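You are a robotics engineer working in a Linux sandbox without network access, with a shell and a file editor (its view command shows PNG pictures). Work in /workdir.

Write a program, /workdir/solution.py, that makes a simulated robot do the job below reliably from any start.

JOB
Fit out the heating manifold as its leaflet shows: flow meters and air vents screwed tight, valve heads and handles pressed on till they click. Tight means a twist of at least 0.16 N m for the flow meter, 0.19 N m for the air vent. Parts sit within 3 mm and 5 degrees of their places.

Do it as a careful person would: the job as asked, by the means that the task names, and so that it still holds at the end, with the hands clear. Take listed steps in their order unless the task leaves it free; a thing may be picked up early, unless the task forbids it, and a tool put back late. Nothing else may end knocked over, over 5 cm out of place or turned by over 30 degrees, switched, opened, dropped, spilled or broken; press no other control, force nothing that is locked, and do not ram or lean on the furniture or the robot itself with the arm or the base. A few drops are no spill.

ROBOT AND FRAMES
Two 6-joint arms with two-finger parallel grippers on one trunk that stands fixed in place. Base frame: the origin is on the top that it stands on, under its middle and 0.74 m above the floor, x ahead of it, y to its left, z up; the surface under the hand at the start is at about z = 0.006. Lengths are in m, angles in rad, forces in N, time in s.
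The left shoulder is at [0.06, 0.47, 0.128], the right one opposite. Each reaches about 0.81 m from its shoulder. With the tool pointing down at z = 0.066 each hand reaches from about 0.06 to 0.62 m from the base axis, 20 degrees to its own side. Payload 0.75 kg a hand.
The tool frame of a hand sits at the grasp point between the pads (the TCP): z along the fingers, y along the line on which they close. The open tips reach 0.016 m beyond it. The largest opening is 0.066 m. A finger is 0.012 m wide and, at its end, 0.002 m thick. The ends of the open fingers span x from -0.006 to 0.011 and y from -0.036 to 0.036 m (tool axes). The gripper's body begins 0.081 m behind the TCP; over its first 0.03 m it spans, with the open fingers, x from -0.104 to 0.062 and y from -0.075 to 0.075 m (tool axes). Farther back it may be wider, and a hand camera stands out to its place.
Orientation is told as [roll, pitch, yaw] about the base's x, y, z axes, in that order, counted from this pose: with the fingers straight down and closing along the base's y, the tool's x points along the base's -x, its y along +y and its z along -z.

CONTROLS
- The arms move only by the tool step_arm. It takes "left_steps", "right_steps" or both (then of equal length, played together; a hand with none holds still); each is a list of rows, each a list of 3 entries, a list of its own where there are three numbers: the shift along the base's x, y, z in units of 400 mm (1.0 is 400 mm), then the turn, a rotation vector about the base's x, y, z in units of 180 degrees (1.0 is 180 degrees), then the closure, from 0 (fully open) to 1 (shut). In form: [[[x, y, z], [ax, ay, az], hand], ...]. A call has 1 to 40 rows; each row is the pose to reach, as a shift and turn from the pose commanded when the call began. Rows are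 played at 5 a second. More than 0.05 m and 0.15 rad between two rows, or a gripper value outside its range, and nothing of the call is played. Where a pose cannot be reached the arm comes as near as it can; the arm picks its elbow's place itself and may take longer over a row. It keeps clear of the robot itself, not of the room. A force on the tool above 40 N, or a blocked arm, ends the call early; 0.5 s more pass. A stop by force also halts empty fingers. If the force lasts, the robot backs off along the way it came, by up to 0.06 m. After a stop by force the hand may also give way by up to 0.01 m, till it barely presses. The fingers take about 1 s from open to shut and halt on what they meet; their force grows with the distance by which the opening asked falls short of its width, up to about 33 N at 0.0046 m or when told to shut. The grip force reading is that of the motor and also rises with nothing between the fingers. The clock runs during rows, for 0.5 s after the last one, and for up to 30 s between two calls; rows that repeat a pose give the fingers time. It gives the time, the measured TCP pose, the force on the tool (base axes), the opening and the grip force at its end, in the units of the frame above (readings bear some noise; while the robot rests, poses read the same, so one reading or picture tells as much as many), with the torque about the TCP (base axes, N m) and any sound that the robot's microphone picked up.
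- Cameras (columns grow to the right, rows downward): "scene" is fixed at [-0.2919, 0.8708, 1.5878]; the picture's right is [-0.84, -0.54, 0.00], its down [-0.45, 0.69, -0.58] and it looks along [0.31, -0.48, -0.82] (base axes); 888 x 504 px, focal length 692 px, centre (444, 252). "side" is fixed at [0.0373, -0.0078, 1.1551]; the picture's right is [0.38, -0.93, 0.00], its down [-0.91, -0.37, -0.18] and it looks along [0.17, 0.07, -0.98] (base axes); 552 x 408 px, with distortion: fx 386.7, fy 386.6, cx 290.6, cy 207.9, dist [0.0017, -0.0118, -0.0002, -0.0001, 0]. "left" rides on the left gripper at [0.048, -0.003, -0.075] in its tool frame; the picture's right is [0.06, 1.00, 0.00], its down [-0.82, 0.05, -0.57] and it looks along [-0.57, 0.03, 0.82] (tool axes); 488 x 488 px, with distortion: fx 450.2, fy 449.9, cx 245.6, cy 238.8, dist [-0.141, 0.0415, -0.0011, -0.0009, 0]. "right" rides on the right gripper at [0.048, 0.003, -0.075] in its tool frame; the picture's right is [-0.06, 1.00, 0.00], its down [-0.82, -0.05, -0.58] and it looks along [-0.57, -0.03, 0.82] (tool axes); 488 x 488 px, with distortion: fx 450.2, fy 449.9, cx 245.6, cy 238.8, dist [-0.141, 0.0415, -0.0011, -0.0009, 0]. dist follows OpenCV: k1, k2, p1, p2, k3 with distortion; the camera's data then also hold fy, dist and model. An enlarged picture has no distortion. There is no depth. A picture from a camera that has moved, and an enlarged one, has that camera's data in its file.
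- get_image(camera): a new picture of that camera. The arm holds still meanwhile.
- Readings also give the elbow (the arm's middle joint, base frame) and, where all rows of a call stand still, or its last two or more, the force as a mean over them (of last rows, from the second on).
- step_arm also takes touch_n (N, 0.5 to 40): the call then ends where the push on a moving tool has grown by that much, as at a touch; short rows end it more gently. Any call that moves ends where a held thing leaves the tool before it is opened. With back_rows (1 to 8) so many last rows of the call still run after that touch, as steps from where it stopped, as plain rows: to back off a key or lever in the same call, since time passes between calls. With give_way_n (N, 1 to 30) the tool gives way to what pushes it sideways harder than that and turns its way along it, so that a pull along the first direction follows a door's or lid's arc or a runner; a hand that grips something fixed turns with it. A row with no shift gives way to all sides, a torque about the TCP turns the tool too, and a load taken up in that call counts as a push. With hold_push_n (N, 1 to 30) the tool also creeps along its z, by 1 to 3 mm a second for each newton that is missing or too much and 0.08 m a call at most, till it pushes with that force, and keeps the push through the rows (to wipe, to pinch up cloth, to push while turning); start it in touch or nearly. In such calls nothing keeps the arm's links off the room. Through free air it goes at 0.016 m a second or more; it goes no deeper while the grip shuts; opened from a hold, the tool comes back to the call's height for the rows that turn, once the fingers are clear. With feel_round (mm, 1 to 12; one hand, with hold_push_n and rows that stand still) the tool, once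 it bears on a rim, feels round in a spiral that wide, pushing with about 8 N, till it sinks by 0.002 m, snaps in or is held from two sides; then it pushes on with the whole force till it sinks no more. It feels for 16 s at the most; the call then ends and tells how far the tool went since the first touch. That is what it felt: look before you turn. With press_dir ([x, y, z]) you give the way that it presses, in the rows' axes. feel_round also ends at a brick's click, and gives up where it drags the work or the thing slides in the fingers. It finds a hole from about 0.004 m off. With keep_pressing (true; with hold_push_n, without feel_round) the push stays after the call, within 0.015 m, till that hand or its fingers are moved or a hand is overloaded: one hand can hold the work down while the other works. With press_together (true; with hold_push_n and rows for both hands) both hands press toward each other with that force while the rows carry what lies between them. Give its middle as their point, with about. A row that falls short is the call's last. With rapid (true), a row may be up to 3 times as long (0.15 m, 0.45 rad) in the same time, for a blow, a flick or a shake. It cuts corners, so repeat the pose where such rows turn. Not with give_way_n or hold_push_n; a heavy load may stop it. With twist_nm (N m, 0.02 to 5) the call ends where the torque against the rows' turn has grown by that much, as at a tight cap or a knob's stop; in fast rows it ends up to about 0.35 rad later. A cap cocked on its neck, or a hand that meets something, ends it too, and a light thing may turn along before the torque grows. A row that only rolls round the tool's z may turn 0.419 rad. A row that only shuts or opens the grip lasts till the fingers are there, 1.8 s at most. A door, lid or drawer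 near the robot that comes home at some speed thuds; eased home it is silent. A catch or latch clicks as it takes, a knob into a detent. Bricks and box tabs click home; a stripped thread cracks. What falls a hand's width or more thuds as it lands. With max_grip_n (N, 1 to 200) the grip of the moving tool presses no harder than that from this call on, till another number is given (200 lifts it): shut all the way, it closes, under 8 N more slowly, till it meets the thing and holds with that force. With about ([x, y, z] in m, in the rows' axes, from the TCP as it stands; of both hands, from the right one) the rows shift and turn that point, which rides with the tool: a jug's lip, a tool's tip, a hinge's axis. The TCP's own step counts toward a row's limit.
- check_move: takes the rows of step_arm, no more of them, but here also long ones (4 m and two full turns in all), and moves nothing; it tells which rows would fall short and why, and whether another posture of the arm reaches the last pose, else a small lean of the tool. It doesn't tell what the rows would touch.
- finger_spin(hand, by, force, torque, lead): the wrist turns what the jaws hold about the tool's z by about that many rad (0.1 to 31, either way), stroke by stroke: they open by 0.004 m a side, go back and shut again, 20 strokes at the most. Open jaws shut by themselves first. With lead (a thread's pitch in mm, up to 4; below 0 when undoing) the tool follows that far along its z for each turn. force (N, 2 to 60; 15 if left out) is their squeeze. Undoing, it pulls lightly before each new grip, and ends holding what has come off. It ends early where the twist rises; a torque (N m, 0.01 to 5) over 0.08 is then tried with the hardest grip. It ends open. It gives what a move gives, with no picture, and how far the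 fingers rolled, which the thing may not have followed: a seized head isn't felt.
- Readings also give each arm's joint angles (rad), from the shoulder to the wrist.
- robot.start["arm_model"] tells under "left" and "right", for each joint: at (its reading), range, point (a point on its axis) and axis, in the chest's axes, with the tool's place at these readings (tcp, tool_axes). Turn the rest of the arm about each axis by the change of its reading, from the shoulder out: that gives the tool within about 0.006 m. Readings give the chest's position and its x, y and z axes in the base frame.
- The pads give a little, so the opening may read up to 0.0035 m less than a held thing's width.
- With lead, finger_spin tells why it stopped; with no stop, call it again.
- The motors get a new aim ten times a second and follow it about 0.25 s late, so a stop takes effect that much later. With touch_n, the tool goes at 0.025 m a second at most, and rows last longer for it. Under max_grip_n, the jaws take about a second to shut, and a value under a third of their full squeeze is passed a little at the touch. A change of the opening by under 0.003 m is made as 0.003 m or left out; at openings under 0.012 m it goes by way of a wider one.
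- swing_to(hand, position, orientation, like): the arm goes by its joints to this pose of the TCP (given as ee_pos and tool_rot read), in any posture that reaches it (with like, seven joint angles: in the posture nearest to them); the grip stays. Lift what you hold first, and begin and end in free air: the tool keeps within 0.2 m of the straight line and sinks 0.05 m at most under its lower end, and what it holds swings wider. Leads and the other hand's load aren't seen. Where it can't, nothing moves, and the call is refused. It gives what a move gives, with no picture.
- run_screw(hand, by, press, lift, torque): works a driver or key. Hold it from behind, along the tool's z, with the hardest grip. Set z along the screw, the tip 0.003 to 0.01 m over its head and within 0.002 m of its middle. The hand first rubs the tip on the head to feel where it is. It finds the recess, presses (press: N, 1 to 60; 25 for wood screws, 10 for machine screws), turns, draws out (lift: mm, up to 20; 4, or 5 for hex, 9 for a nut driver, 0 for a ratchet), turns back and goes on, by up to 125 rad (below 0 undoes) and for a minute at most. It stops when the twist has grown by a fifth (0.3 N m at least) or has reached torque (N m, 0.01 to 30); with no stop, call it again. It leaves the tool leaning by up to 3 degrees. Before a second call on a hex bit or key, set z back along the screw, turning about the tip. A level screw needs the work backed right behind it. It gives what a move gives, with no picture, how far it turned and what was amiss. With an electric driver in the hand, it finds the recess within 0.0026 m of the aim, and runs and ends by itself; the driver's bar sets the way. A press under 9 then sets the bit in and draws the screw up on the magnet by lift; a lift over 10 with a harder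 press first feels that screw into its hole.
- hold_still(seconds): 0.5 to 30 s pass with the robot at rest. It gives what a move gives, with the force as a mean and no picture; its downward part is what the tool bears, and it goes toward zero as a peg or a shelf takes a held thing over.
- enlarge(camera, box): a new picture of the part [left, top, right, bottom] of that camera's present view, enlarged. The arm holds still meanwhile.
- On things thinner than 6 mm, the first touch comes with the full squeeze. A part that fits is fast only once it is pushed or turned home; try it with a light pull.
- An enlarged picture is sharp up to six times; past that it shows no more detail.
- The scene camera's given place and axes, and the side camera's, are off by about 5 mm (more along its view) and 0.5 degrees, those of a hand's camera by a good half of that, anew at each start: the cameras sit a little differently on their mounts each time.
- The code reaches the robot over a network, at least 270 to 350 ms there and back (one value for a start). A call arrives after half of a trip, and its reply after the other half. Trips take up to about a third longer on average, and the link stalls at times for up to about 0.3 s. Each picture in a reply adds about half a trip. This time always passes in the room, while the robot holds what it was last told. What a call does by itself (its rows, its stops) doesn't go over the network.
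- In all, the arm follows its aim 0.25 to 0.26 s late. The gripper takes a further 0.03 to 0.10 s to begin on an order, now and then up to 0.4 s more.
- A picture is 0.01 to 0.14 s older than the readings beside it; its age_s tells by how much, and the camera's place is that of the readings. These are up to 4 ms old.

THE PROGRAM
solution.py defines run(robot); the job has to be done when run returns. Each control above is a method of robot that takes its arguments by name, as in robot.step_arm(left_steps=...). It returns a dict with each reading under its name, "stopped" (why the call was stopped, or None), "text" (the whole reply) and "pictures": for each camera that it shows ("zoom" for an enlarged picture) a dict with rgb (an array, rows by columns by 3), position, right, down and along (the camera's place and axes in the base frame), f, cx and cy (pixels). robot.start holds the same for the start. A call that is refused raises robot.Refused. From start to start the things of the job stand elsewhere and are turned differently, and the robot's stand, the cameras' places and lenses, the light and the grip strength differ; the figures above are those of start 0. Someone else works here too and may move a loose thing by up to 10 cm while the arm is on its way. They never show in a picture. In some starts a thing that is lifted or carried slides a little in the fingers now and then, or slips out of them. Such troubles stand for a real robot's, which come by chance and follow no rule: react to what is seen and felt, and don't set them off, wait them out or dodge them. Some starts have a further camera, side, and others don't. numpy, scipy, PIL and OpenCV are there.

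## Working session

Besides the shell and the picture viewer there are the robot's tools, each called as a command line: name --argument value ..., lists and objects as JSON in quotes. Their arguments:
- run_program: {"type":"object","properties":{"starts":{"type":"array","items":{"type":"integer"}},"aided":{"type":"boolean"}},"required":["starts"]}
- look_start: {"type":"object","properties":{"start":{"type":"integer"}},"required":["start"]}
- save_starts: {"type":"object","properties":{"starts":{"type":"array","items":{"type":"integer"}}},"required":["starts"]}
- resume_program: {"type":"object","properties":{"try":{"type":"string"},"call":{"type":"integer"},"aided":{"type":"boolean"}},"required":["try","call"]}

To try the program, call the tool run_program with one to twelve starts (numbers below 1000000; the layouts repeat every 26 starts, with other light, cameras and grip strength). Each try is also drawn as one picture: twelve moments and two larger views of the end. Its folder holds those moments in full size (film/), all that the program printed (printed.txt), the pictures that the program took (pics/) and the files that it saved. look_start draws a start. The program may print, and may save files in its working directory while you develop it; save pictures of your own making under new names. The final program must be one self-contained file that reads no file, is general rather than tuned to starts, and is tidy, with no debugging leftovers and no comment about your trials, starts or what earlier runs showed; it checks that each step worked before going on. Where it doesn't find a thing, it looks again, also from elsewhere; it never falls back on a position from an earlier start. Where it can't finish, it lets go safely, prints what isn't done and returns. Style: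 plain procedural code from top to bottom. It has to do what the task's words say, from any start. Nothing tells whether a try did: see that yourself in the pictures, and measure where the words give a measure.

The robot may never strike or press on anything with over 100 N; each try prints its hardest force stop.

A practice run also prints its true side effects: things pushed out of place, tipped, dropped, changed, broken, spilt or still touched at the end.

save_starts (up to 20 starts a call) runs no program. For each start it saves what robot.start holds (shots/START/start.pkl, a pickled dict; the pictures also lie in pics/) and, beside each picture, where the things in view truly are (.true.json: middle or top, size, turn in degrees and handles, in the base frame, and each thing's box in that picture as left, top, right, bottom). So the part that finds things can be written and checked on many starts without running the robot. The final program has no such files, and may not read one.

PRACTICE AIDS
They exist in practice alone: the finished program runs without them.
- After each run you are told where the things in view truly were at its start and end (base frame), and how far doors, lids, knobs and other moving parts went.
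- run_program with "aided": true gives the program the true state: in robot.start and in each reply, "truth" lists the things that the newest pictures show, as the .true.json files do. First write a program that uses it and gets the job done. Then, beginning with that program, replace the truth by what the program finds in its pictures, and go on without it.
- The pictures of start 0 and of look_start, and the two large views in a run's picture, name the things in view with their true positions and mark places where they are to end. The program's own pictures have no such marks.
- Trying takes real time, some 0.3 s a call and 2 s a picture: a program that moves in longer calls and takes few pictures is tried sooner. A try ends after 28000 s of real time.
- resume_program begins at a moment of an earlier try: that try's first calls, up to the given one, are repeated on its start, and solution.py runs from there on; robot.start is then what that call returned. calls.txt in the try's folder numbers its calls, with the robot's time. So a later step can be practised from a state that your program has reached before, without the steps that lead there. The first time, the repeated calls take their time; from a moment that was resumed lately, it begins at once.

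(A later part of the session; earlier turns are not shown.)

```bash
cd /workdir && cat src/c_arms.py src/e_motion.py src/f_plan.py
```

```text
# ---------------------------------------------------------------- the arms

SIDE = {"left": -1.0, "right": 1.0}
UPPER_ARM, UPPER_BEND, FOREARM, HAND = np.hypot(0.3, 0.05955), np.arctan2(0.05955, 0.3), 0.3, 0.1997
JOINT_LOW = np.array([-1.0, -1.3, 0.34, -2.95, -1.75, -2.95])
JOINT_HIGH = np.array([1.31, 1.17, 2.65, 2.95, 2.12, 2.95])
JOINT_ROOM = np.array([0.06, 0.08, 0.36, 0.25, 0.12, 0.25])  # how far from these it is best to keep
FRICTION = np.array([4.7, 11.7, 7.5, 1.5, 1.5, 6.0]) * 1e-3  # by how much each joint trails its aim
STIFFNESS = np.array([230, 230, 230, 60, 60, 6])  # N m / rad
DOWN = np.diag([-1.0, 1, -1])
OPEN = 0.066
PAD_X = 0.002  # the pads' middle in the tool frame
# A finger's cross-sections in the tool frame: z, x from, x to, inner face, outer face (from its pad).
FINGER = np.array([(0.016, -0.004, 0.0095, 0, 0.002), (0.0, -0.009, 0.013, 0.0, 0.009),
                   (-0.03, -0.0205, 0.0195, 0.002, 0.022), (-0.053, -0.028, 0.028, 0.005, 0.028),
                   (-0.075, -0.028, 0.028, 0.006, 0.028)])
# Balls (x, y, z, radius) that cover the gripper's body, cameras and wrist.
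PALM = np.array([(x, y, -0.09, 0.015) for x in (-0.008, 0.019) for y in np.linspace(-0.063, 0.063, 7)]
                + [(x, y, z, 0.018) for x, z in ((-0.065, -0.128), (-0.098, -0.113)) for y in (-0.012, 0.012)]
                + [(0.052, 0, -0.083, 0.016), (-0.008, 0, -0.118, 0.036), (-0.003, 0, -0.16, 0.033), (0, 0, -0.2, 0.04)])


def about(axis, angles):
    """Rotation matrices about one coordinate axis."""
    i, j = (axis + 1) % 3, (axis + 2) % 3
    rot = np.zeros(np.shape(angles) + (3, 3))
    rot[..., axis, axis], rot[..., i, i], rot[..., j, j] = 1, np.cos(angles), np.cos(angles)
    rot[..., j, i], rot[..., i, j] = np.sin(angles), -np.sin(angles)
    return rot


def shoulder(hand):
    return np.array([0.06, -0.47 * SIDE[hand], 0.128])


def linkage(hand, joints):
    """Tool pose and elbow in the robot's own frame, for one or many sets of joint angles."""
    q, side = np.moveaxis(joints, -1, 0), SIDE[hand]
    heading = about(2, side * q[0])
    elbow = shoulder(hand) + (heading @ about(1, q[1] + UPPER_BEND))[..., 2] * UPPER_ARM
    forearm = heading @ about(1, q[1] + q[2])
    rot = forearm @ about(2, side * q[3]) @ about(1, q[4]) @ about(2, side * q[5])
    return frame(rot, elbow + forearm[..., 2] * FOREARM + rot[..., 2] * HAND), elbow


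def solve_linkage(hand, poses, bend):
    """Joint angles for poses in the robot's own frame, the wrist bent down (+1) or up (-1)."""
    rot, side = poses[..., :3, :3], SIDE[hand]
    wrist = poses[..., :3, 3] - rot[..., 2] * HAND - shoulder(hand)
    heading = np.arctan2(wrist[..., 1], wrist[..., 0])
    fold = np.arccos(np.clip((length(wrist) ** 2 - UPPER_ARM ** 2 - FOREARM ** 2) / (2 * UPPER_ARM * FOREARM), -1, 1))
    lean = (np.arctan2(length(wrist[..., :2]), wrist[..., 2])
            - np.arctan2(FOREARM * np.sin(fold), UPPER_ARM + FOREARM * np.cos(fold)))
    n = np.swapaxes(about(2, heading) @ about(1, lean + fold), -1, -2) @ rot
    return np.stack([side * heading, lean - UPPER_BEND, fold + UPPER_BEND,
                     side * np.arctan2(bend * n[..., 1, 2], bend * n[..., 0, 2]),
                     bend * np.arccos(np.clip(n[..., 2, 2], -1, 1)),
                     side * np.arctan2(bend * n[..., 2, 1], -bend * n[..., 2, 0])], -1)


def tool_at(hand, joints):
    """Where the tool truly is when the joints read like this."""
    arm = S.arms[hand]
    return arm.base @ linkage(hand, joints + arm.offsets)[0]


def joints_for(hand, poses, bend=1):
    arm = S.arms[hand]
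    return solve_linkage(hand, invert(arm.base) @ poses, bend) - arm.offsets


def reachable(joints):
    """Within the joints' ranges, and neither elbow nor wrist straight."""
    return ((joints > JOINT_LOW) & (joints < JOINT_HIGH)).all(-1) & (np.abs(joints[..., 4]) > 0.28)


def read_pose(hand, reply):
    return frame(Rotation.from_euler("xyz", reply[hand + "_tool_rot"]).as_matrix() @ DOWN, reply[hand + "_ee_pos"])


def bend_now(hand):
    return 1 if S.last[hand + "_joint angles"][5] > 0 else -1


def joints_now(hand):
    return solve_linkage(hand, read_pose(hand, S.last), bend_now(hand))


def grip_width(hand):
    return S.last[hand + "_grip_width"]


def tool_now(hand):
    return tool_at(hand, joints_now(hand))


def sag(hand, joints):
    """By how much gravity leaves the joints past their aim."""
    pose = linkage(hand, joints)[0]
    reach = length((pose[..., :3, 3] - 0.11 * pose[..., :3, 2] - shoulder(hand))[..., :2])
    return 0.04 * reach[..., None] * np.eye(6)[1] + 0.010 * np.eye(6)[2]


def finger_points(opening, count=11):
    z = np.linspace(FINGER[0, 0], FINGER[-1, 0], count)
    x0, x1, inner, outer = (np.interp(-z, -FINGER[:, 0], FINGER[:, k]) for k in range(1, 5))
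    return np.array([np.column_stack([x0 + t * (x1 - x0), side * (opening / 2 + face), z])
                     for side in (-1, 1) for t in (0, 0.5, 1) for face in (inner, outer)]).reshape(2, -1, 3)


# ---------------------------------------------------------------- moving

def call(name, **arguments):
    reply = getattr(S.robot, name)(**arguments)
    if "left_ee_pos" in reply:
        S.last = reply
    if reply.get("heard"):
        S.heard.append(str(reply["heard"]))
    return reply


def look(hand):
    """A view from the hand's camera, taken once the arm has come to rest."""
    call("hold_still", seconds=0.5)
    return hand_view(hand, call("get_image", camera=hand)["pictures"][hand], grip_width(hand))


def swing(hand, joints):
    arm = S.arms[hand]
    arm.aim = linkage(hand, joints - sag(hand, joints) + arm.trim)[0]
    call("swing_to", hand=hand, position=arm.aim[:3, 3].tolist(), like=np.insert(joints, 2, 0).tolist(),
         orientation=Rotation.from_matrix(arm.aim[:3, :3] @ DOWN).as_euler("xyz").tolist())


def relax(hand):
    """Aim the arm at where it is. After a stop or a push the robot does not tell its aim."""
    try:
        swing(hand, joints_now(hand))
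    except S.robot.Refused:
        note('relax refused')
        S.arms[hand].trim = np.zeros(6)


def play(hand, aims, **options):
    """Send poses in the robot's own frame as rows; gives the reply."""
    arm = S.arms[hand]
    for first in range(0, len(aims), 40):
        batch = aims[first:first + 40]
        rows = [[((aim[:3, 3] - arm.aim[:3, 3]) / 0.4).tolist(),
                 (turn_of(aim[:3, :3] @ arm.aim[:3, :3].T) / np.pi).tolist(), arm.closure] for aim in batch]
        reply = call("step_arm", **{hand + "_steps": rows}, **options)
        arm.aim = batch[-1]
        if reply["stopped"] or "hold_push_n" in options or "out of reach" in reply["text"]:
            relax(hand)
            break
    return reply


def follow(hand, path, stride=0.04, **options):
    """Move along a path of joint readings, allowing for sag and friction."""
    arm, path = S.arms[hand], np.array(path)
    travel = path[-1] - path[max(len(path) - 2, 0)]
    arm.way = np.where(np.abs(travel) > 0.002, np.sign(travel), arm.way)
    aims = np.vstack([solve_linkage(hand, arm.aim, bend_now(hand)),
                      path[1:] - sag(hand, path[1:]) + arm.trim + 0.6 * FRICTION * arm.way])
    fine = linkage(hand, np.vstack([np.linspace(a, b, 2 + int(np.abs(b - a).max() / 0.004))[1:]
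                                    for a, b in zip(aims, aims[1:])]))[0]
    fine = np.concatenate([arm.aim[None], fine])
    cost = np.cumsum(np.maximum(length(np.diff(fine[:, :3, 3], axis=0)) / stride,
                                length(turn_of(fine[1:] @ invert(fine[:-1]))) / 0.135))
    count = int(cost[-1] + 1 + min(cost[-1], 3))
    pace = np.minimum(np.arange(count, 0, -1) / 4, 1) ** 1.5
    rows = np.append(np.searchsorted(cost, cost[-1] * np.cumsum(pace)[:-1] / pace.sum()), len(cost) - 1)
    return play(hand, list(fine[1:][rows]), **options)


def straight(start, end, step=0.008):
    """Poses along a straight line, both ends included."""
    rotation = turn_of(end[:3, :3] @ start[:3, :3].T)
    t = np.linspace(0, 1, 2 + int(max(length(end[:3, 3] - start[:3, 3]), 0.15 * length(rotation)) / step))[:, None]
    return frame(turn(t * rotation) @ start[:3, :3], start[:3, 3] + t * (end[:3, 3] - start[:3, 3]))


def glide(hand, goal, stride=0.02, **options):
    return follow(hand, joints_for(hand, straight(tool_now(hand), goal), bend_now(hand)), stride, **options)


def feel_to(hand, goal, stride, force, slack):
    """Glide toward goal till the tool is within slack of it or barred; gives how far it is short.

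    The joints' friction feigns a touch as they set off, so they are set going first, and a stop is tried again.
    """
    for attempt in range(4):
        start = tool_now(hand)
        glide(hand, straight(start, goal, 0.0025)[1])
        stopped = glide(hand, goal, stride, touch_n=force)["stopped"]
        moved, short = (length((tool_now(hand) - pose)[:3, 3]) for pose in (start, goal))
        if not stopped or short < slack or attempt and moved < 0.0015:
            break
        note('early touch', round(short * 1000, 1))
    return short


def settle(hand, goal, within=0.0012, tries=6, tip=np.zeros(3)):
    """Correct the aim till the tool's point tip is where goal puts it; gives the miss that is left."""
    arm, wanted = S.arms[hand], joints_for(hand, goal, bend_now(hand))
    for left in range(tries, -1, -1):
        pose = tool_now(hand)
        miss = max(length((carry(pose, tip) - carry(goal, tip)) * [1, 1, 0.5]), 0.06 * length(turn_of(invert(goal) @ pose)))
        if miss < within or not left:
            return miss
        error = np.clip(wanted - joints_now(hand), -0.03, 0.03)
        arm.trim = np.clip(arm.trim + 0.8 * error, -0.04, 0.04)
        follow(hand, [wanted - error, wanted])


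def set_opening(hand, opening, **options):
    arm = S.arms[hand]
    arm.closure = float(np.clip(1 - opening / OPEN, 0, 1))
    return play(hand, [arm.aim], **options)


def pointing(pos, heading=0.0, tilt=0.0):
    """The tool at pos, its fingers tilted from straight down toward heading, its camera behind them."""
    return frame(turn(heading * Z) @ turn(-tilt * Y) @ DOWN, pos)


# ---------------------------------------------------------------- keeping clear

# The neighbouring job's things and the next bench, which are not to be touched.
NEIGHBOURS = [box((-0.067, 0.087), (-0.645, -0.407), (0, 0.027)), box((-0.15, -0.11), (-0.51, -0.425), (0, 0.027)),
              box((-0.16, 0.4), (-1.2, -0.55), (0, 0.06)), box((0.16, 0.4), (-1.0, -0.56), (0, 0.27)),
              box((-0.5, 0.6), (0.53, 1.2), (0, 0.17))]
LEAFLET_SLOPE = np.array([0.134, 0, 0.265])


def leaflet_solids():
    """The leaflet, from the middle of its lower front edge."""
    side = [(0, 0), (0.193, 0), LEAFLET_SLOPE[[0, 2]]]
    return [prism(side, 0.21, spin(np.pi / 2 * X), "white")]


def solids_of(parts):
    return [solid for part in parts for solid in placed(SHAPES[part.kind], part.pose)]


def part_solids(but=None):
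    return solids_of(part for part in S.parts if part is not but)


def robot_solids():
    solids = [rod((0, 0, 0), (0, 0, 0.16), 0.06), rod((0, 0, 0.1), (0, 0, 0.8), 0.04)]
    for hand in HANDS:
        foot = shoulder(hand) * [1, 1, 0]
        solids += [rod(foot, foot + 0.02 * Z, 0.112), rod(foot, foot + 0.16 * Z, 0.07)]
    return placed(solids, invert(S.manifold))


def fixtures(but=None):
    fitted = solids_of(seat for seat in S.seats if seat.state != "empty" and seat is not but)
    return MANIFOLD + fitted + NEIGHBOURS + placed(leaflet_solids(), S.leaflet) + robot_solids()


def obstacles(but=None):
    return fixtures(but) + part_solids(but)


def arm_balls(hand, joints, opening, load=np.zeros((0, 4))):
    """Centres (for each set of joints) and radii of balls that cover fingers, load, gripper and forearm."""
    arm = S.arms[hand]
    tool, elbow = linkage(hand, joints + arm.offsets)
    tool, elbow = arm.base @ tool, carry(arm.base, elbow)
    local = np.vstack([np.insert(finger_points(opening).reshape(-1, 3), 3, 0, 1), load, PALM])
    centres = local[:, :3] @ np.swapaxes(tool[:, :3, :3], 1, 2) + tool[:, None, :3, 3]
    wrist, along = centres[:, -1:], np.linspace(0.14, 1, 7)[:, None]
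    return np.concatenate([centres, wrist + along * (elbow[:, None] - wrist)], 1), np.append(local[:, 3], [0.042] * 7)


def clearance(hand, joints, opening, solids, load=np.zeros((0, 4)), table=0.0, far=0.05):
    """For each set of joints, the least distance to the solids and the table (plus table), up to far."""
    if not len(joints):
        return np.zeros(0)
    centres, radii = arm_balls(hand, joints, opening, load)
    gaps = np.minimum(centres[..., 2] - radii + table, far).min(1)
    groups = np.array_split(np.argsort(centres[0] @ (centres[0, -8] - centres[0, 0])), 8)
    spans = [(corners.min(0) - far, corners.max(0) + far) for corners in map(corners_of, solids)]
    for group in groups:
        points, size = centres[:, group], radii[group]
        lows, highs = (points - size[:, None]).min(1), (points + size[:, None]).max(1)
        overlaps = ((highs[:, None] > np.array(spans)[:, 0]) & (lows[:, None] < np.array(spans)[:, 1])).all(-1)
        for k in np.nonzero(overlaps.any(0))[0]:
            near = overlaps[:, k] & (gaps > -0.02)
            gaps[near] = np.minimum(gaps[near], (distance_to(solids[k], points[near]) - size).min(1))
    return gaps


def part_balls(kind, pose):
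    rims = [corners_of(s).reshape(-1, 2, 3)[::1 + (s.corners is None)] for s in SHAPES[kind]]
    points = [np.linspace(rim[:, 0], rim[:, 1], 2 + int(s.half / 0.005)).reshape(-1, 3) for s, rim in zip(SHAPES[kind], rims)]
    return np.insert(carry(pose, np.vstack(points)), 3, 0, 1)


def pivoted(grip, angle):
    """The grip after the part has turned about the line between the pads."""
    return spin(angle * Y, np.array([PAD_X, 0, min(grip[2, 3], FINGER[0, 0] - 0.004)])) @ grip


def load_balls(hand, angle=0.0):
    part = S.arms[hand].held
    return np.zeros((0, 4)) if part is None else part_balls(part.kind, pivoted(part.grip, angle))


def between(a, b, step=0.03):
    return np.linspace(a, b, 2 + int(np.abs(b - a).max() / step))


def raised(hand, joints, height, inward=0.0):
    """The same wrist angles, with the wrist higher and nearer to its shoulder."""
    pose = linkage(hand, joints)[0]
    wrist = pose[:3, 3] - HAND * pose[:3, 2] - shoulder(hand)
    reach = min(length(wrist[:2]) - inward, np.sqrt(max(0.585 ** 2 - (wrist[2] + height) ** 2, 0.01)))
    pose[:3, 3] += height * Z + unit(wrist * [1, 1, 0]) * (max(reach, 0.15) - length(wrist[:2]))
    return np.append(solve_linkage(hand, pose, 1)[:3], joints[3:])


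def route(hand, start, goal, margin=0.03):
    """Joint waypoints from start to goal that keep well clear of everything, else the least tight ones, or None."""
    solids, load, opening, tight = obstacles(), load_balls(hand), grip_width(hand), []
    ends = clearance(hand, np.array([start, goal]), opening, solids, load)
    for height, inward in product((0, 0.05, 0.1, 0.16, 0.24), (0, 0.1, 0.2)):
        stops = [start, raised(hand, start, height, inward), raised(hand, goal, height, inward), goal]
        path = np.vstack([between(a, b) for a, b in zip(stops, stops[1:])])
        tips, gaps = linkage(hand, path)[0][:, :3, 3], clearance(hand, path, opening, solids, load)
        spare = gaps - np.minimum(margin, (ends[:, None] - 0.003 + 0.2 * length(tips - tips[[0, -1], None])).min(0))
        if spare.min() > 0:
            return path
        if spare.min() > -0.01 and gaps.min() > min(ends.min() - 0.003, 0.005):
            tight.append((spare.min(), path))
    return max(tight, key=lambda option: option[0])[1] if tight else None


def roomiest(hand, asides, ways, far, angles):
    """Of the moves by an aside and then far along a way, the one that leaves fingers and load the most room.

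    The load may pivot by one of the angles where it has to. Gives the least room, the tool's path and the pivot.
    """
    tool, steps = tool_now(hand), np.linspace(0, far, 1 + round(far / 0.01))[:, None]
    moves = np.array([aside + steps * way for aside, way in product(asides, ways)])
    paths = frame(np.broadcast_to(tool[:3, :3], (*moves.shape, 3)), tool[:3, 3] + moves)
    joints, solids = joints_for(hand, paths, bend_now(hand)), obstacles()
    gaps = np.array([clearance(hand, joints.reshape(-1, 6), grip_width(hand), solids, load_balls(hand, angle), far=0.008)
                     - 0.003 * abs(angle) for angle in angles]).reshape(-1, *moves.shape[:2])
    room = np.where(reachable(joints), gaps.max(0), -0.05)
    best = (room[:, 1:].min(1) + room.mean(1) + 0.03 * moves[:, -1, 2] - 0.02 * length(moves[:, 0])).argmax()
    forced = np.array(angles)[gaps[:, best].argmax(0)][gaps[0, best] < -0.002]
    return room[best, 1:].min(), paths[best], max(forced, key=abs, default=0.0)


def lift_out(hand):
    """Lift the hand and its load out of a tight place; gives whether they came free, else they go back."""
    tool, part = tool_now(hand), S.arms[hand].held
    ways = [unit(np.array([x, y, 1]) - back * tool[:3, 2]) for back, x, y in product((0, 0.6, 3), (0, -0.3, 0.3), (0, -0.3, 0.3))]
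    room, path, angle = roomiest(hand, [np.zeros(3)], ways, 0.06, [0.0])
    if room < 0 and part:
        asides = np.array(list(product(np.linspace(-0.008, 0.008, 7), np.linspace(-0.024, 0.024, 9), [0.005])))
        room, path, angle = roomiest(hand, asides, ways[::9], 0.09, [0.0, -0.35, 0.35, -0.7, 0.7, -1.05, 1.05])
        note('tight lift', round(room * 1000, 1), np.round((path[[0, -1]] - tool)[:, :3, 3].ravel() * 1000), angle)
        feel_to(hand, path[0], 0.005, 12, 0.004)
        settle(hand, path[0], 0.001, 4)
    if feel_to(hand, path[-1], 0.008, 22, 0.012) > 0.025 and grip_width(hand) > 0.004:
        note('jammed')
        glide(hand, path[0], 0.005)
        glide(hand, tool, 0.005)
        return False
    if part:
        part.grip = pivoted(part.grip, angle)
    return True


def travel(hand, goal):
    """Take the arm through free air to these joint readings; gives whether it got there."""
    path = route(hand, joints_now(hand), goal)
    if path is None and clearance(hand, joints_now(hand)[None], grip_width(hand), obstacles(), load_balls(hand))[0] < 0.03:
        lift_out(hand)
        path = route(hand, joints_now(hand), goal)
    if path is None:
        note('no route', hand, joints_now(hand), goal)
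        return False
    S.arms[hand].trim = np.zeros(6)
    return not follow(hand, path)["stopped"] and np.abs(joints_now(hand) - goal).max() < 0.15


def park(hand):
    return np.abs(joints_now(hand) - PARK).max() < 0.1 or travel(hand, PARK)


def arrive(hand, joints, opening):
    """Park the other arm, go there and have the fingers at this opening; gives whether that worked."""
    if opening < grip_width(hand) - 0.002:
        set_opening(hand, opening)
    if not (park(HANDS[hand == "left"]) and travel(hand, joints)):
        return False
    if opening > grip_width(hand) + 0.002:
        set_opening(hand, opening)
    return True
```

```bash
cd /workdir && cat src/j_grips.py src/k_hold.py
```

```text
# ---------------------------------------------------------------- choosing grips

# The places where a part is gripped: its width there, how far above its middle that is, and the turn about its z
# from its x to the line on which the fingers close. The first is the one by which it is set on its seat.
HANDLE_SITES = [(0.016, -0.002, np.pi / 2), (0.056, 0.005, 0)]
SITES = {"flow meter": [(0.0266, -0.002, 0)], "air vent": [(0.032, 0.004, 0)], "valve head": [(0.04, 0.006, 0)],
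         "red handle": HANDLE_SITES, "blue handle": HANDLE_SITES}
# By how much a part stands above its home before it is screwed or pressed.
PERCH = {"flow meter": 0.006, "air vent": 0.006, "valve head": 0.004, "red handle": 0.002, "blue handle": 0.002}
CIRCLE = np.arange(36) * np.pi / 18
SLANTS = np.radians(np.arange(0, 151, 7.5))
GOOD_PLAN = 2.6


def opening_for(width, spare=0.016):
    return min(width + spare, OPEN)


def grip_pose(site, slant, flip, x=PAD_X, z=0.0):
    """The tool in the part's frame: slanted away from its top, holding the site at x, z of the pads."""
    return (frame(about(2, site[2]), site[1] * Z) @ frame(about(0, slant) @ DOWN @ about(2, (flip - 0.5) * np.pi))
            @ shift((-x, 0, -z)))


def turned_about_axis(kind, pose):
    """The poses in which the part looks the same."""
    if is_handle(kind):
        return pose @ frame(about(2, np.array([0, np.pi])))
    return axis_frame(pose[:3, 2], pose[:3, 3]) @ frame(about(2, CIRCLE))


def rate_paths(hand, paths, opening, solids, least=0.002):
    """For short paths of tool poses: how well the arm can follow each (below 0: not at all), and its joints."""
    merits, postures = np.full(len(paths), -1.0), np.zeros((*paths.shape[:2], 6))
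    for bend in (1, -1):
        joints = joints_for(hand, paths, bend)
        able = np.nonzero(reachable(joints).all(1) & (np.abs(np.diff(joints, axis=1)).max((1, 2)) < 0.6))[0]
        if len(able):
            joints = joints[able]
            gaps = clearance(hand, joints.reshape(-1, 6), opening, solids, table=0.008, far=0.01).reshape(len(able), -1).min(1)
            room = np.minimum(joints - JOINT_LOW, JOINT_HIGH - joints).min(1) / JOINT_ROOM
            merit = (np.where(gaps > least, 1 + 100 * gaps, -9) - 0.04 * np.abs(joints[:, 0, 3])
                     - np.maximum(0.6 - np.abs(joints[..., 4]).min(1), 0) - 0.4 * np.maximum(1 - room.min(1), 0))
            better = merit > merits[able]
            merits[able[better]], postures[able[better]] = merit[better], joints[better]
    return merits, postures


def pad_point(site, tool, ground):
    """Where on the pads (x, z) a part on the ground has to be held for the fingertips to keep off the ground."""
    tips = np.array([(x, side * opening_for(site[0]) / 2, FINGER[0, 0]) for x in FINGER[0, 1:3] for side in (-1, 1)])
    toward = unit(np.array([-0.7 * tool[2, 0], 0, 1 - 0.7 * tool[2, 2]]))
    depth = max((ground + 0.003 - carry(tool, tips)[:, 2].min()) / -(tool[2, :3] @ toward), 0.002)
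    return tuple(np.round(PAD_X * X + np.ceil(depth / 0.002 - 0.3) * 0.002 * toward, 3)[[0, 2]])


def approaches(tools):
    return np.stack([tools @ shift(-back * Z) for back in (0.055, 0.025, 0)], 1)


def ways_to_pick(hand, part, site, solids):
    """For each grip (site, slant, flip, x, z) that can be taken on the part, the best way to take it."""
    ground, twins, styles, tools = ground_under(part.pose[:3, 3]), turned_about_axis(part.kind, part.pose), [], []
    for slant, flip in product(SLANTS, (0, 1)):
        for tool in twins @ grip_pose(site, slant, flip):
            if tool[2, 2] < -0.45 and abs(tool[2, 1]) < 0.4:
                x, z = pad_point(site, tool, ground)
                if z < 0.0135:
                    styles.append((site, slant, flip, x, z))
                    tools.append(tool @ shift((PAD_X - x, 0, -z)))
    if not tools:
        return {}
    tools, depths = np.array(tools), np.array([style[4] for style in styles])
    merits, postures = rate_paths(hand, approaches(tools), opening_for(site[0]), solids)
    merits = np.where(merits > 0, np.maximum(merits - 0.8 * np.abs(tools[:, 2, 1]) - 15 * depths, 0.01), -1)
    ranked = {styles[i][:3]: i for i in np.argsort(merits) if merits[i] > 0}
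    return {styles[i]: Record(merit=merits[i], joints=postures[i], tool=tools[i], opening=opening_for(site[0]), width=site[0])
            for i in ranked.values()}


def pinches(part):
    """All tool poses from which the fingertips would get some hold of the part: pose, opening, width and worth."""
    middle, floor = part.pose[:3, 3], ground_under(part.pose[:3, 3]) + 0.003
    cloud, found = surface_of(placed(SHAPES[part.kind], part.pose)) - middle, []
    places = np.array(list(product(np.arange(-0.024, 0.025, 0.002), np.arange(-0.016, 0.015, 0.003))))
    for heading, lean in product(CIRCLE[:18], (0, -0.12, 0.12, -0.3, 0.3, -0.55, 0.55, -0.8, 0.8)):
        rot = pointing(middle, heading, lean)[:3, :3]
        local = cloud @ rot
        x, beyond = np.abs(local[:, 0] - places[:, :1]), local[:, 2] - places[:, 1:]
        inset = np.minimum(-beyond, 0.005 - 0.27 * beyond - x)
        sides = [[np.where(inset > least, side * local[:, 1], -1) for least in (-0.002, 0, 0.003)] for side in (-1, 1)]
        (left, right), touches = np.array(sides).max(-1), np.array(sides)[:, 2].argmax(-1)
        width, span = left[1] + right[1], left[0] + right[0]
        skew = length((local[touches[0]] - local[touches[1]])[:, ::2]) / np.maximum(width, 0.001)
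        worth = (-150 * (width - left[2] - right[2]) - 0.5 * np.maximum(skew - 0.25, 0) - 15 * np.abs(places[:, 0])
                 - 0.4 * abs(lean) - 10 * np.maximum(0.004 - places[:, 1], 0))
        tips = middle + np.column_stack([places[:, 0], (right[0] - left[0]) / 2, places[:, 1]]) @ rot.T
        for i in np.nonzero((worth > -0.8) & (width > 0.005) & (span < 0.06) & (tips[:, 2] - 0.007 * abs(lean) > floor))[0]:
            for flip in (0, np.pi):
                tool = frame(rot @ about(2, flip), tips[i]) @ shift((-PAD_X, 0, -FINGER[0, 0]))
                found.append((tool, min(np.ceil(span[i] / 0.004 + 1.5) * 0.004, OPEN), width[i], worth[i]))
    return found


def way_to_pinch(part):
    """For a part that allows no side grip: the hand and the best way to get any hold of it, or None."""
    found, solids, ways = pinches(part), obstacles(part), []
    for hand, opening in product(HANDS, {pinch[1] for pinch in found}):
        tools, _, widths, worths = map(np.array, zip(*[pinch for pinch in found if pinch[1] == opening]))
        merits, postures = rate_paths(hand, approaches(tools), opening, solids, 0.0005)
        merits = np.where(merits > 0, 1 + merits + worths + 0.25 * np.random.default_rng(part.failures).random(len(tools)) * min(part.failures, 2), -1)
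        best = merits.argmax()
        ways.append((hand, Record(merit=merits[best], joints=postures[best], tool=tools[best], opening=opening, width=widths[best])))
    return max((way for way in ways if way[1].merit > 0), key=lambda way: way[1].merit, default=None)


def rate_puts(hand, width, tools):
    """For each tool pose: how well a held part can be lowered to it and left there, and the joints on the way."""
    paths = np.stack([shift(0.045 * Z) @ tools, shift(0.02 * Z) @ tools, tools, tools @ shift(-0.04 * Z)], 1)
    return rate_paths(hand, paths, opening_for(width, 0.01), obstacles())


def next_seats(kind):
    """The empty seats that leave no gap between fitted parts, where the fingers would lack room."""
    row = [seat for seat in S.seats if seat.kind == kind]
    filled = [i for i, seat in enumerate(row) if seat.state != "empty"]
    return [seat for i, seat in enumerate(row) if seat.state == "empty" and (not filled or {i - 1, i + 1} & set(filled))]


def way_to_seat(hand, kind, grip):
    """The best way to set a part (grip: its pose in the tool frame) on one of the next seats, or None."""
    if grip[2, 2] > 0.05 or (abs(grip[1, 1]) < 0.97 if is_handle(kind) else abs(grip[1, 2]) > 0.2):
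        return None
    seats, poses = zip(*[(seat, pose) for seat in next_seats(kind) for pose in turned_about_axis(kind, seat.pose)])
    tools = shift(PERCH[kind] * Z) @ np.array(poses) @ invert(grip)
    merits, postures = rate_puts(hand, SITES[kind][0][0], tools)
    best = merits.argmax()
    merit = merits[best] - 0.6 * max(grip[2, 2] + 0.6, 0)
    return Record(merit=merit, joints=postures[best], tool=tools[best], seat=seats[best]) if merits[best] > 0 else None


def seat_merit(hand, kind, style):
    """How well a grip serves to set the part on a seat; remembered until the seats change."""
    key = (hand, kind, style, tuple(seat.state == "empty" for seat in S.seats))
    if key not in S.known_merits:
        way = way_to_seat(hand, kind, invert(grip_pose(*style)))
        S.known_merits[key] = way.merit if way else -9
    return S.known_merits[key]


def onward_merits(poses, site, slants, gain):
    """How well a part is taken from each pose on the bench; gain(hand, style) tells what a grip is good for."""
    best = np.zeros(len(poses))
    for hand, slant, flip in product(HANDS, slants, (0, 1)):
        style = (site, slant, flip, *pad_point(site, poses[0] @ grip_pose(site, slant, flip), 0))
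        if style[4] < 0.0135 and gain(hand, style) > 0:
            merits = rate_paths(hand, approaches(poses @ grip_pose(*style)), opening_for(site[0]), obstacles())[0]
            best = np.maximum(best, (merits > 0) * (merits + gain(hand, style)))
    best = best.reshape(-1, 12)
    return (0.8 * best + 0.1 * np.roll(best, 1, 1) + 0.1 * np.roll(best, -1, 1)).ravel()


def lay_bys(kind):
    """Poses in which a part may be left on the free bench, and how well it goes on to a seat from each."""
    def seating(hand, style):
        return seat_merit(hand, kind, style)

    spots = np.array(list(product(np.arange(-0.22, -0.04, 0.035), np.arange(-0.33, 0.4, 0.05), [LYING_HEIGHT[kind]])))
    spots = spots[np.min([distance_to(s, spots) for s in obstacles()], 0) > 0.05]
    lying = np.array([frame(about(2, yaw) @ about(0, -np.pi / 2), spot) for spot in spots for yaw in CIRCLE[::3]])
    if not is_handle(kind):
        return lying, onward_merits(lying, SITES[kind][0], SLANTS[5:12:2], seating)
    # A handle can be had by its flat sides only once it stands, and stood up only from a steep grip on its wing tips.
    standing = shift((0.013 - LYING_HEIGHT[kind]) * Z) @ lying @ spin(np.pi / 2 * X)
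    return np.concatenate([lying, standing]), np.append(onward_merits(lying, HANDLE_SITES[1], SLANTS[5:7], lambda *_: 0.5),
                                                        onward_merits(standing, HANDLE_SITES[0], SLANTS[:3], seating))


def way_to_lay_by(hand, kind, grip, width, places):
    """The best way to leave a held part on the bench so that it can be taken anew, or None."""
    poses, onward = places
    twins = turned_about_axis(kind, grip)
    tools = poses @ invert(twins[twins[:, 2, 1].argmax()])
    merits, postures = rate_puts(hand, width, tools)
    merits = np.where(merits > 0, merits + onward + 0.3 - 0.5 * length(tools[:, :3, 3]), -1)
    best = merits.argmax()
    return Record(merit=merits[best], joints=postures[best], tool=tools[best], pose=poses[best]) if merits[best] > 0 else None


def choose_pick(parts, direct=True):
    """Which of these parts (all of one kind) to take next, the hand and the way, or None.

    Best is a grip that also serves to set the part on a seat; else one with which it can be laid by.
    """
    kind = parts[0].kind
    picks = [(part, hand, style, way) for part, hand, site in product(parts, HANDS, SITES[kind])
             for style, way in ways_to_pick(hand, part, site, obstacles(part)).items()]
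    ease = np.array([way.merit - 0.3 * part.failures for part, _, _, way in picks])
    if not picks or ease.max() < 0.5:
        for part in sorted(parts, key=lambda part: part.failures):
            pinch = way_to_pinch(part)
            if pinch:
                note('pinch', kind, np.round(part.pose[:3, 3] * 1000), pinch[0], round(pinch[1].merit, 2), np.round(pinch[1].tool[:3, 3] * 1000), np.round(pinch[1].tool[:3, 1:3].T.ravel(), 2), round(pinch[1].width, 3), round(pinch[1].opening, 3))
                return (part, *pinch)
    if not picks:
        return None
    merits = ease + [seat_merit(hand, kind, style) if direct else -9 for _, hand, style, _ in picks]
    if merits.max() < GOOD_PLAN:
        places = lay_bys(kind)
        for i in np.argsort(-ease)[:40]:
            _, hand, style, way = picks[i]
            detour = way_to_lay_by(hand, kind, invert(grip_pose(*style)), way.width, places)
            if detour:
                merits[i] = max(merits[i], ease[i] + detour.merit - 5.2)
    part, hand, style, way = picks[merits.argmax()]
    note('choose', kind, np.round(part.pose[:3, 3] * 1000), np.round(part.pose[:3, 2], 2), hand, style[0][0], np.round(style[1:], 3), 'pick', round(way.merit, 2), 'seat', round(seat_merit(hand, kind, style), 2), 'total', round(max(merits), 2), len(picks))
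    return part, hand, way


# ---------------------------------------------------------------- taking and carrying parts

def find_in_hand(view, kind, grip, opening):
    """The fit of a held part that may have slid between the pads or pivoted on them; its pose is in the tool frame."""
    def merit(fit):
        moved = invert(view.tool @ grip) @ fit.pose
        return fit.share * fit.count ** 0.3 / (1 + 8 * length(moved[:3, 3]) + 0.15 * length(turn_of(moved)))

    view, axes = Record(**{**vars(view), "free": view.whole}), view.tool[:3, :3]
    fingers = [box((-0.012, 0.014), sorted(side * (opening / 2 + np.array([0.002, 0.03]))), (-0.05, 0.016)) for side in (-1, 1)]
    blockers = placed(fingers, view.tool) + fixtures()
    pivoted = view.tool @ shift(grip[:3, 3]) @ frame(about(1, np.linspace(-0.6, 0.6, 21))) @ frame(grip[:3, :3])
    starts = likely_poses(view, SHAPES[kind], pivoted, np.array(list(product(STEPS, [0], STEPS))) @ axes.T, blockers, 7)
    fit = max((fit_outline([view], SHAPES[kind], start, (0.003, 0.0007, 0.003, 0.015, 0.1, 0.015), CLOSE_REACHES, 0.0012,
                           blockers, axes) for start in [view.tool @ grip] + starts), key=merit)
    fit.pose = invert(view.tool) @ fit.pose
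    return fit


def still_held(hand):
    """Whether the fingers hold something; if they have lost their part, it is looked for."""
    if grip_width(hand) > 0.004:
        return True
    note('lost', S.heard[-1:])
    S.arms[hand].held, S.last_seen = None, tool_now(hand)[:3, 3]
    return False


def look_in_hand(hand):
    """See how the part sits in the fingers; gives whether it was made out."""
    part, view = S.arms[hand].held, look(hand)
    if not still_held(hand):
        return False
    fit = find_in_hand(view, part.kind, part.grip, grip_width(hand))
    note('in hand', round(fit.share, 2), fit.count, 'd', np.round((fit.pose - part.grip)[:3, 3] * 1000, 1), np.round(np.degrees(np.cross(part.grip[:3, 2], fit.pose[:3, 2])), 1), 'at', np.round((view.tool @ fit.pose)[:3, 3] * 1000, 1), np.round(np.degrees((view.tool @ fit.pose)[:2, 2]), 1))
    note(*keep(view, placed(SHAPES[part.kind], view.tool @ fit.pose), 'held'))
    if fit.share > 0.3:
        part.grip = fit.pose
    return fit.share > 0.3


def check_place(view, part):
    """Fit the part anew in a close view; gives whether it and its neighbours lie as they were thought to."""
    weigh_tints(view)
    old, count = part.pose, len(S.parts)
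    fit = refit_part(part.kind, old, [view])
    note('close', round(fit.share, 2), fit.count, round(fit.odds, 2), round(fit.area, 1), np.round((fit.pose - old)[:3, 3] * 1000, 1), np.round(np.degrees(turn_of(fit.pose @ invert(old))), 1))
    note(*keep(view, placed(SHAPES[part.kind], fit.pose), 'close'))
    S.views, S.last_seen, part.pose = [view], old[:3, 3], fit.pose
    there = fit.share > (0.35 if fit.odds > 0.3 or fit.area < 2 else 0.6)
    if not there:
        strike_off(part)
    notice([view])
    return there and len(S.parts) == count and length((fit.pose - old)[:3, 3]) < 0.008 and length(turn_of(fit.pose @ invert(old))) < 0.15


def lift_out(hand):
    """Lift the part that has just been gripped, the way that leaves it and the fingers the most room."""
    tool, best = tool_now(hand), []
    for back, x, y in product((0, 0.6, 3), (0, -0.3, 0.3), (0, -0.3, 0.3)):
        way = unit(np.array([x, y, 1]) - back * tool[:3, 2])
        joints = joints_for(hand, np.array([shift(far * way) @ tool for far in (0.012, 0.025, 0.04, 0.06)]), bend_now(hand))
        if reachable(joints).all():
            gaps = clearance(hand, joints, grip_width(hand), obstacles(), load_balls(hand), far=0.008)
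            best.append((gaps.min() + gaps.mean() + 0.002 * way[2], way))
    way = max(best, key=lambda option: option[0])[1] if best else -tool[:3, 2]
    glide(hand, shift(0.06 * way) @ tool, 0.008)


def pick_up(hand, part, way):
    """Take the part; gives whether it is in the hand."""
    arm, old = S.arms[hand], part.pose
    part.failures += 1
    if not (arrive(hand, way.joints[0], way.opening) and check_place(look(hand), part)):
        return False
    goal = part.pose @ invert(old) @ way.tool
    near = goal @ shift(-0.012 * Z)
    glide(hand, near, 0.01, touch_n=10)
    settle(hand, near, 0.0012, 4)
    glide(hand, goal, 0.004, touch_n=8)
    miss = (invert(goal) @ tool_now(hand))[:3, 3]
    note('at grasp', np.round(miss * 1000, 1))
    if miss[2] > -0.006:
        set_opening(hand, 0, max_grip_n=200)
    if miss[2] <= -0.006 or grip_width(hand) < 0.004:
        set_opening(hand, way.opening)
        glide(hand, goal @ shift(-0.055 * Z))
        return False
    part.grip, part.width = invert(tool_now(hand)) @ part.pose, way.width
    part.grip[1, 3] = (invert(goal) @ part.pose)[1, 3]
    strike_off(part)
    arm.held, S.views = part, []
    lift_out(hand)
    return still_held(hand)


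def let_go(hand):
    """Open the fingers and back them away from the part."""
    set_opening(hand, opening_for(grip_width(hand), 0.012))
    S.arms[hand].held = None
    glide(hand, tool_now(hand) @ shift(-0.04 * Z), 0.01)


def lay_by(hand):
    """Leave the held part on the free bench; gives whether the hand is rid of it."""
    part = S.arms[hand].held
    way = way_to_lay_by(hand, part.kind, part.grip, part.width, lay_bys(part.kind))
    if not (way and travel(hand, way.joints[0])):
        return not still_held(hand)
    note('lay by', np.round(way.pose[:3, 3] * 1000), np.round(way.pose[:3, 2], 2), round(way.merit, 2))
    look_in_hand(hand)
    if still_held(hand):
        twins = turned_about_axis(part.kind, part.grip)
        goal = min(way.pose @ invert(twins), key=lambda tool: length(turn_of(tool @ invert(way.tool))))
        goal = goal if length(turn_of(goal @ invert(way.tool))) < 0.25 else way.tool
        glide(hand, shift(0.012 * Z) @ goal, 0.008, touch_n=5)
        if not S.last["stopped"]:
            settle(hand, shift(0.008 * Z) @ goal, 0.002, 2)
            glide(hand, shift(-0.003 * Z) @ goal, 0.003, touch_n=3)
        pose = tool_now(hand) @ invert(goal) @ way.pose
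        note('laid', np.round((pose - way.pose)[:3, 3] * 1000, 1))
        part.pose = frame(about(2, turn_of(pose @ invert(way.pose))[2]) @ way.pose[:3, :3], (*pose[:2, 3], way.pose[2, 3]))
        part.failures = 0
        S.parts.append(part)
        let_go(hand)
    return True
```

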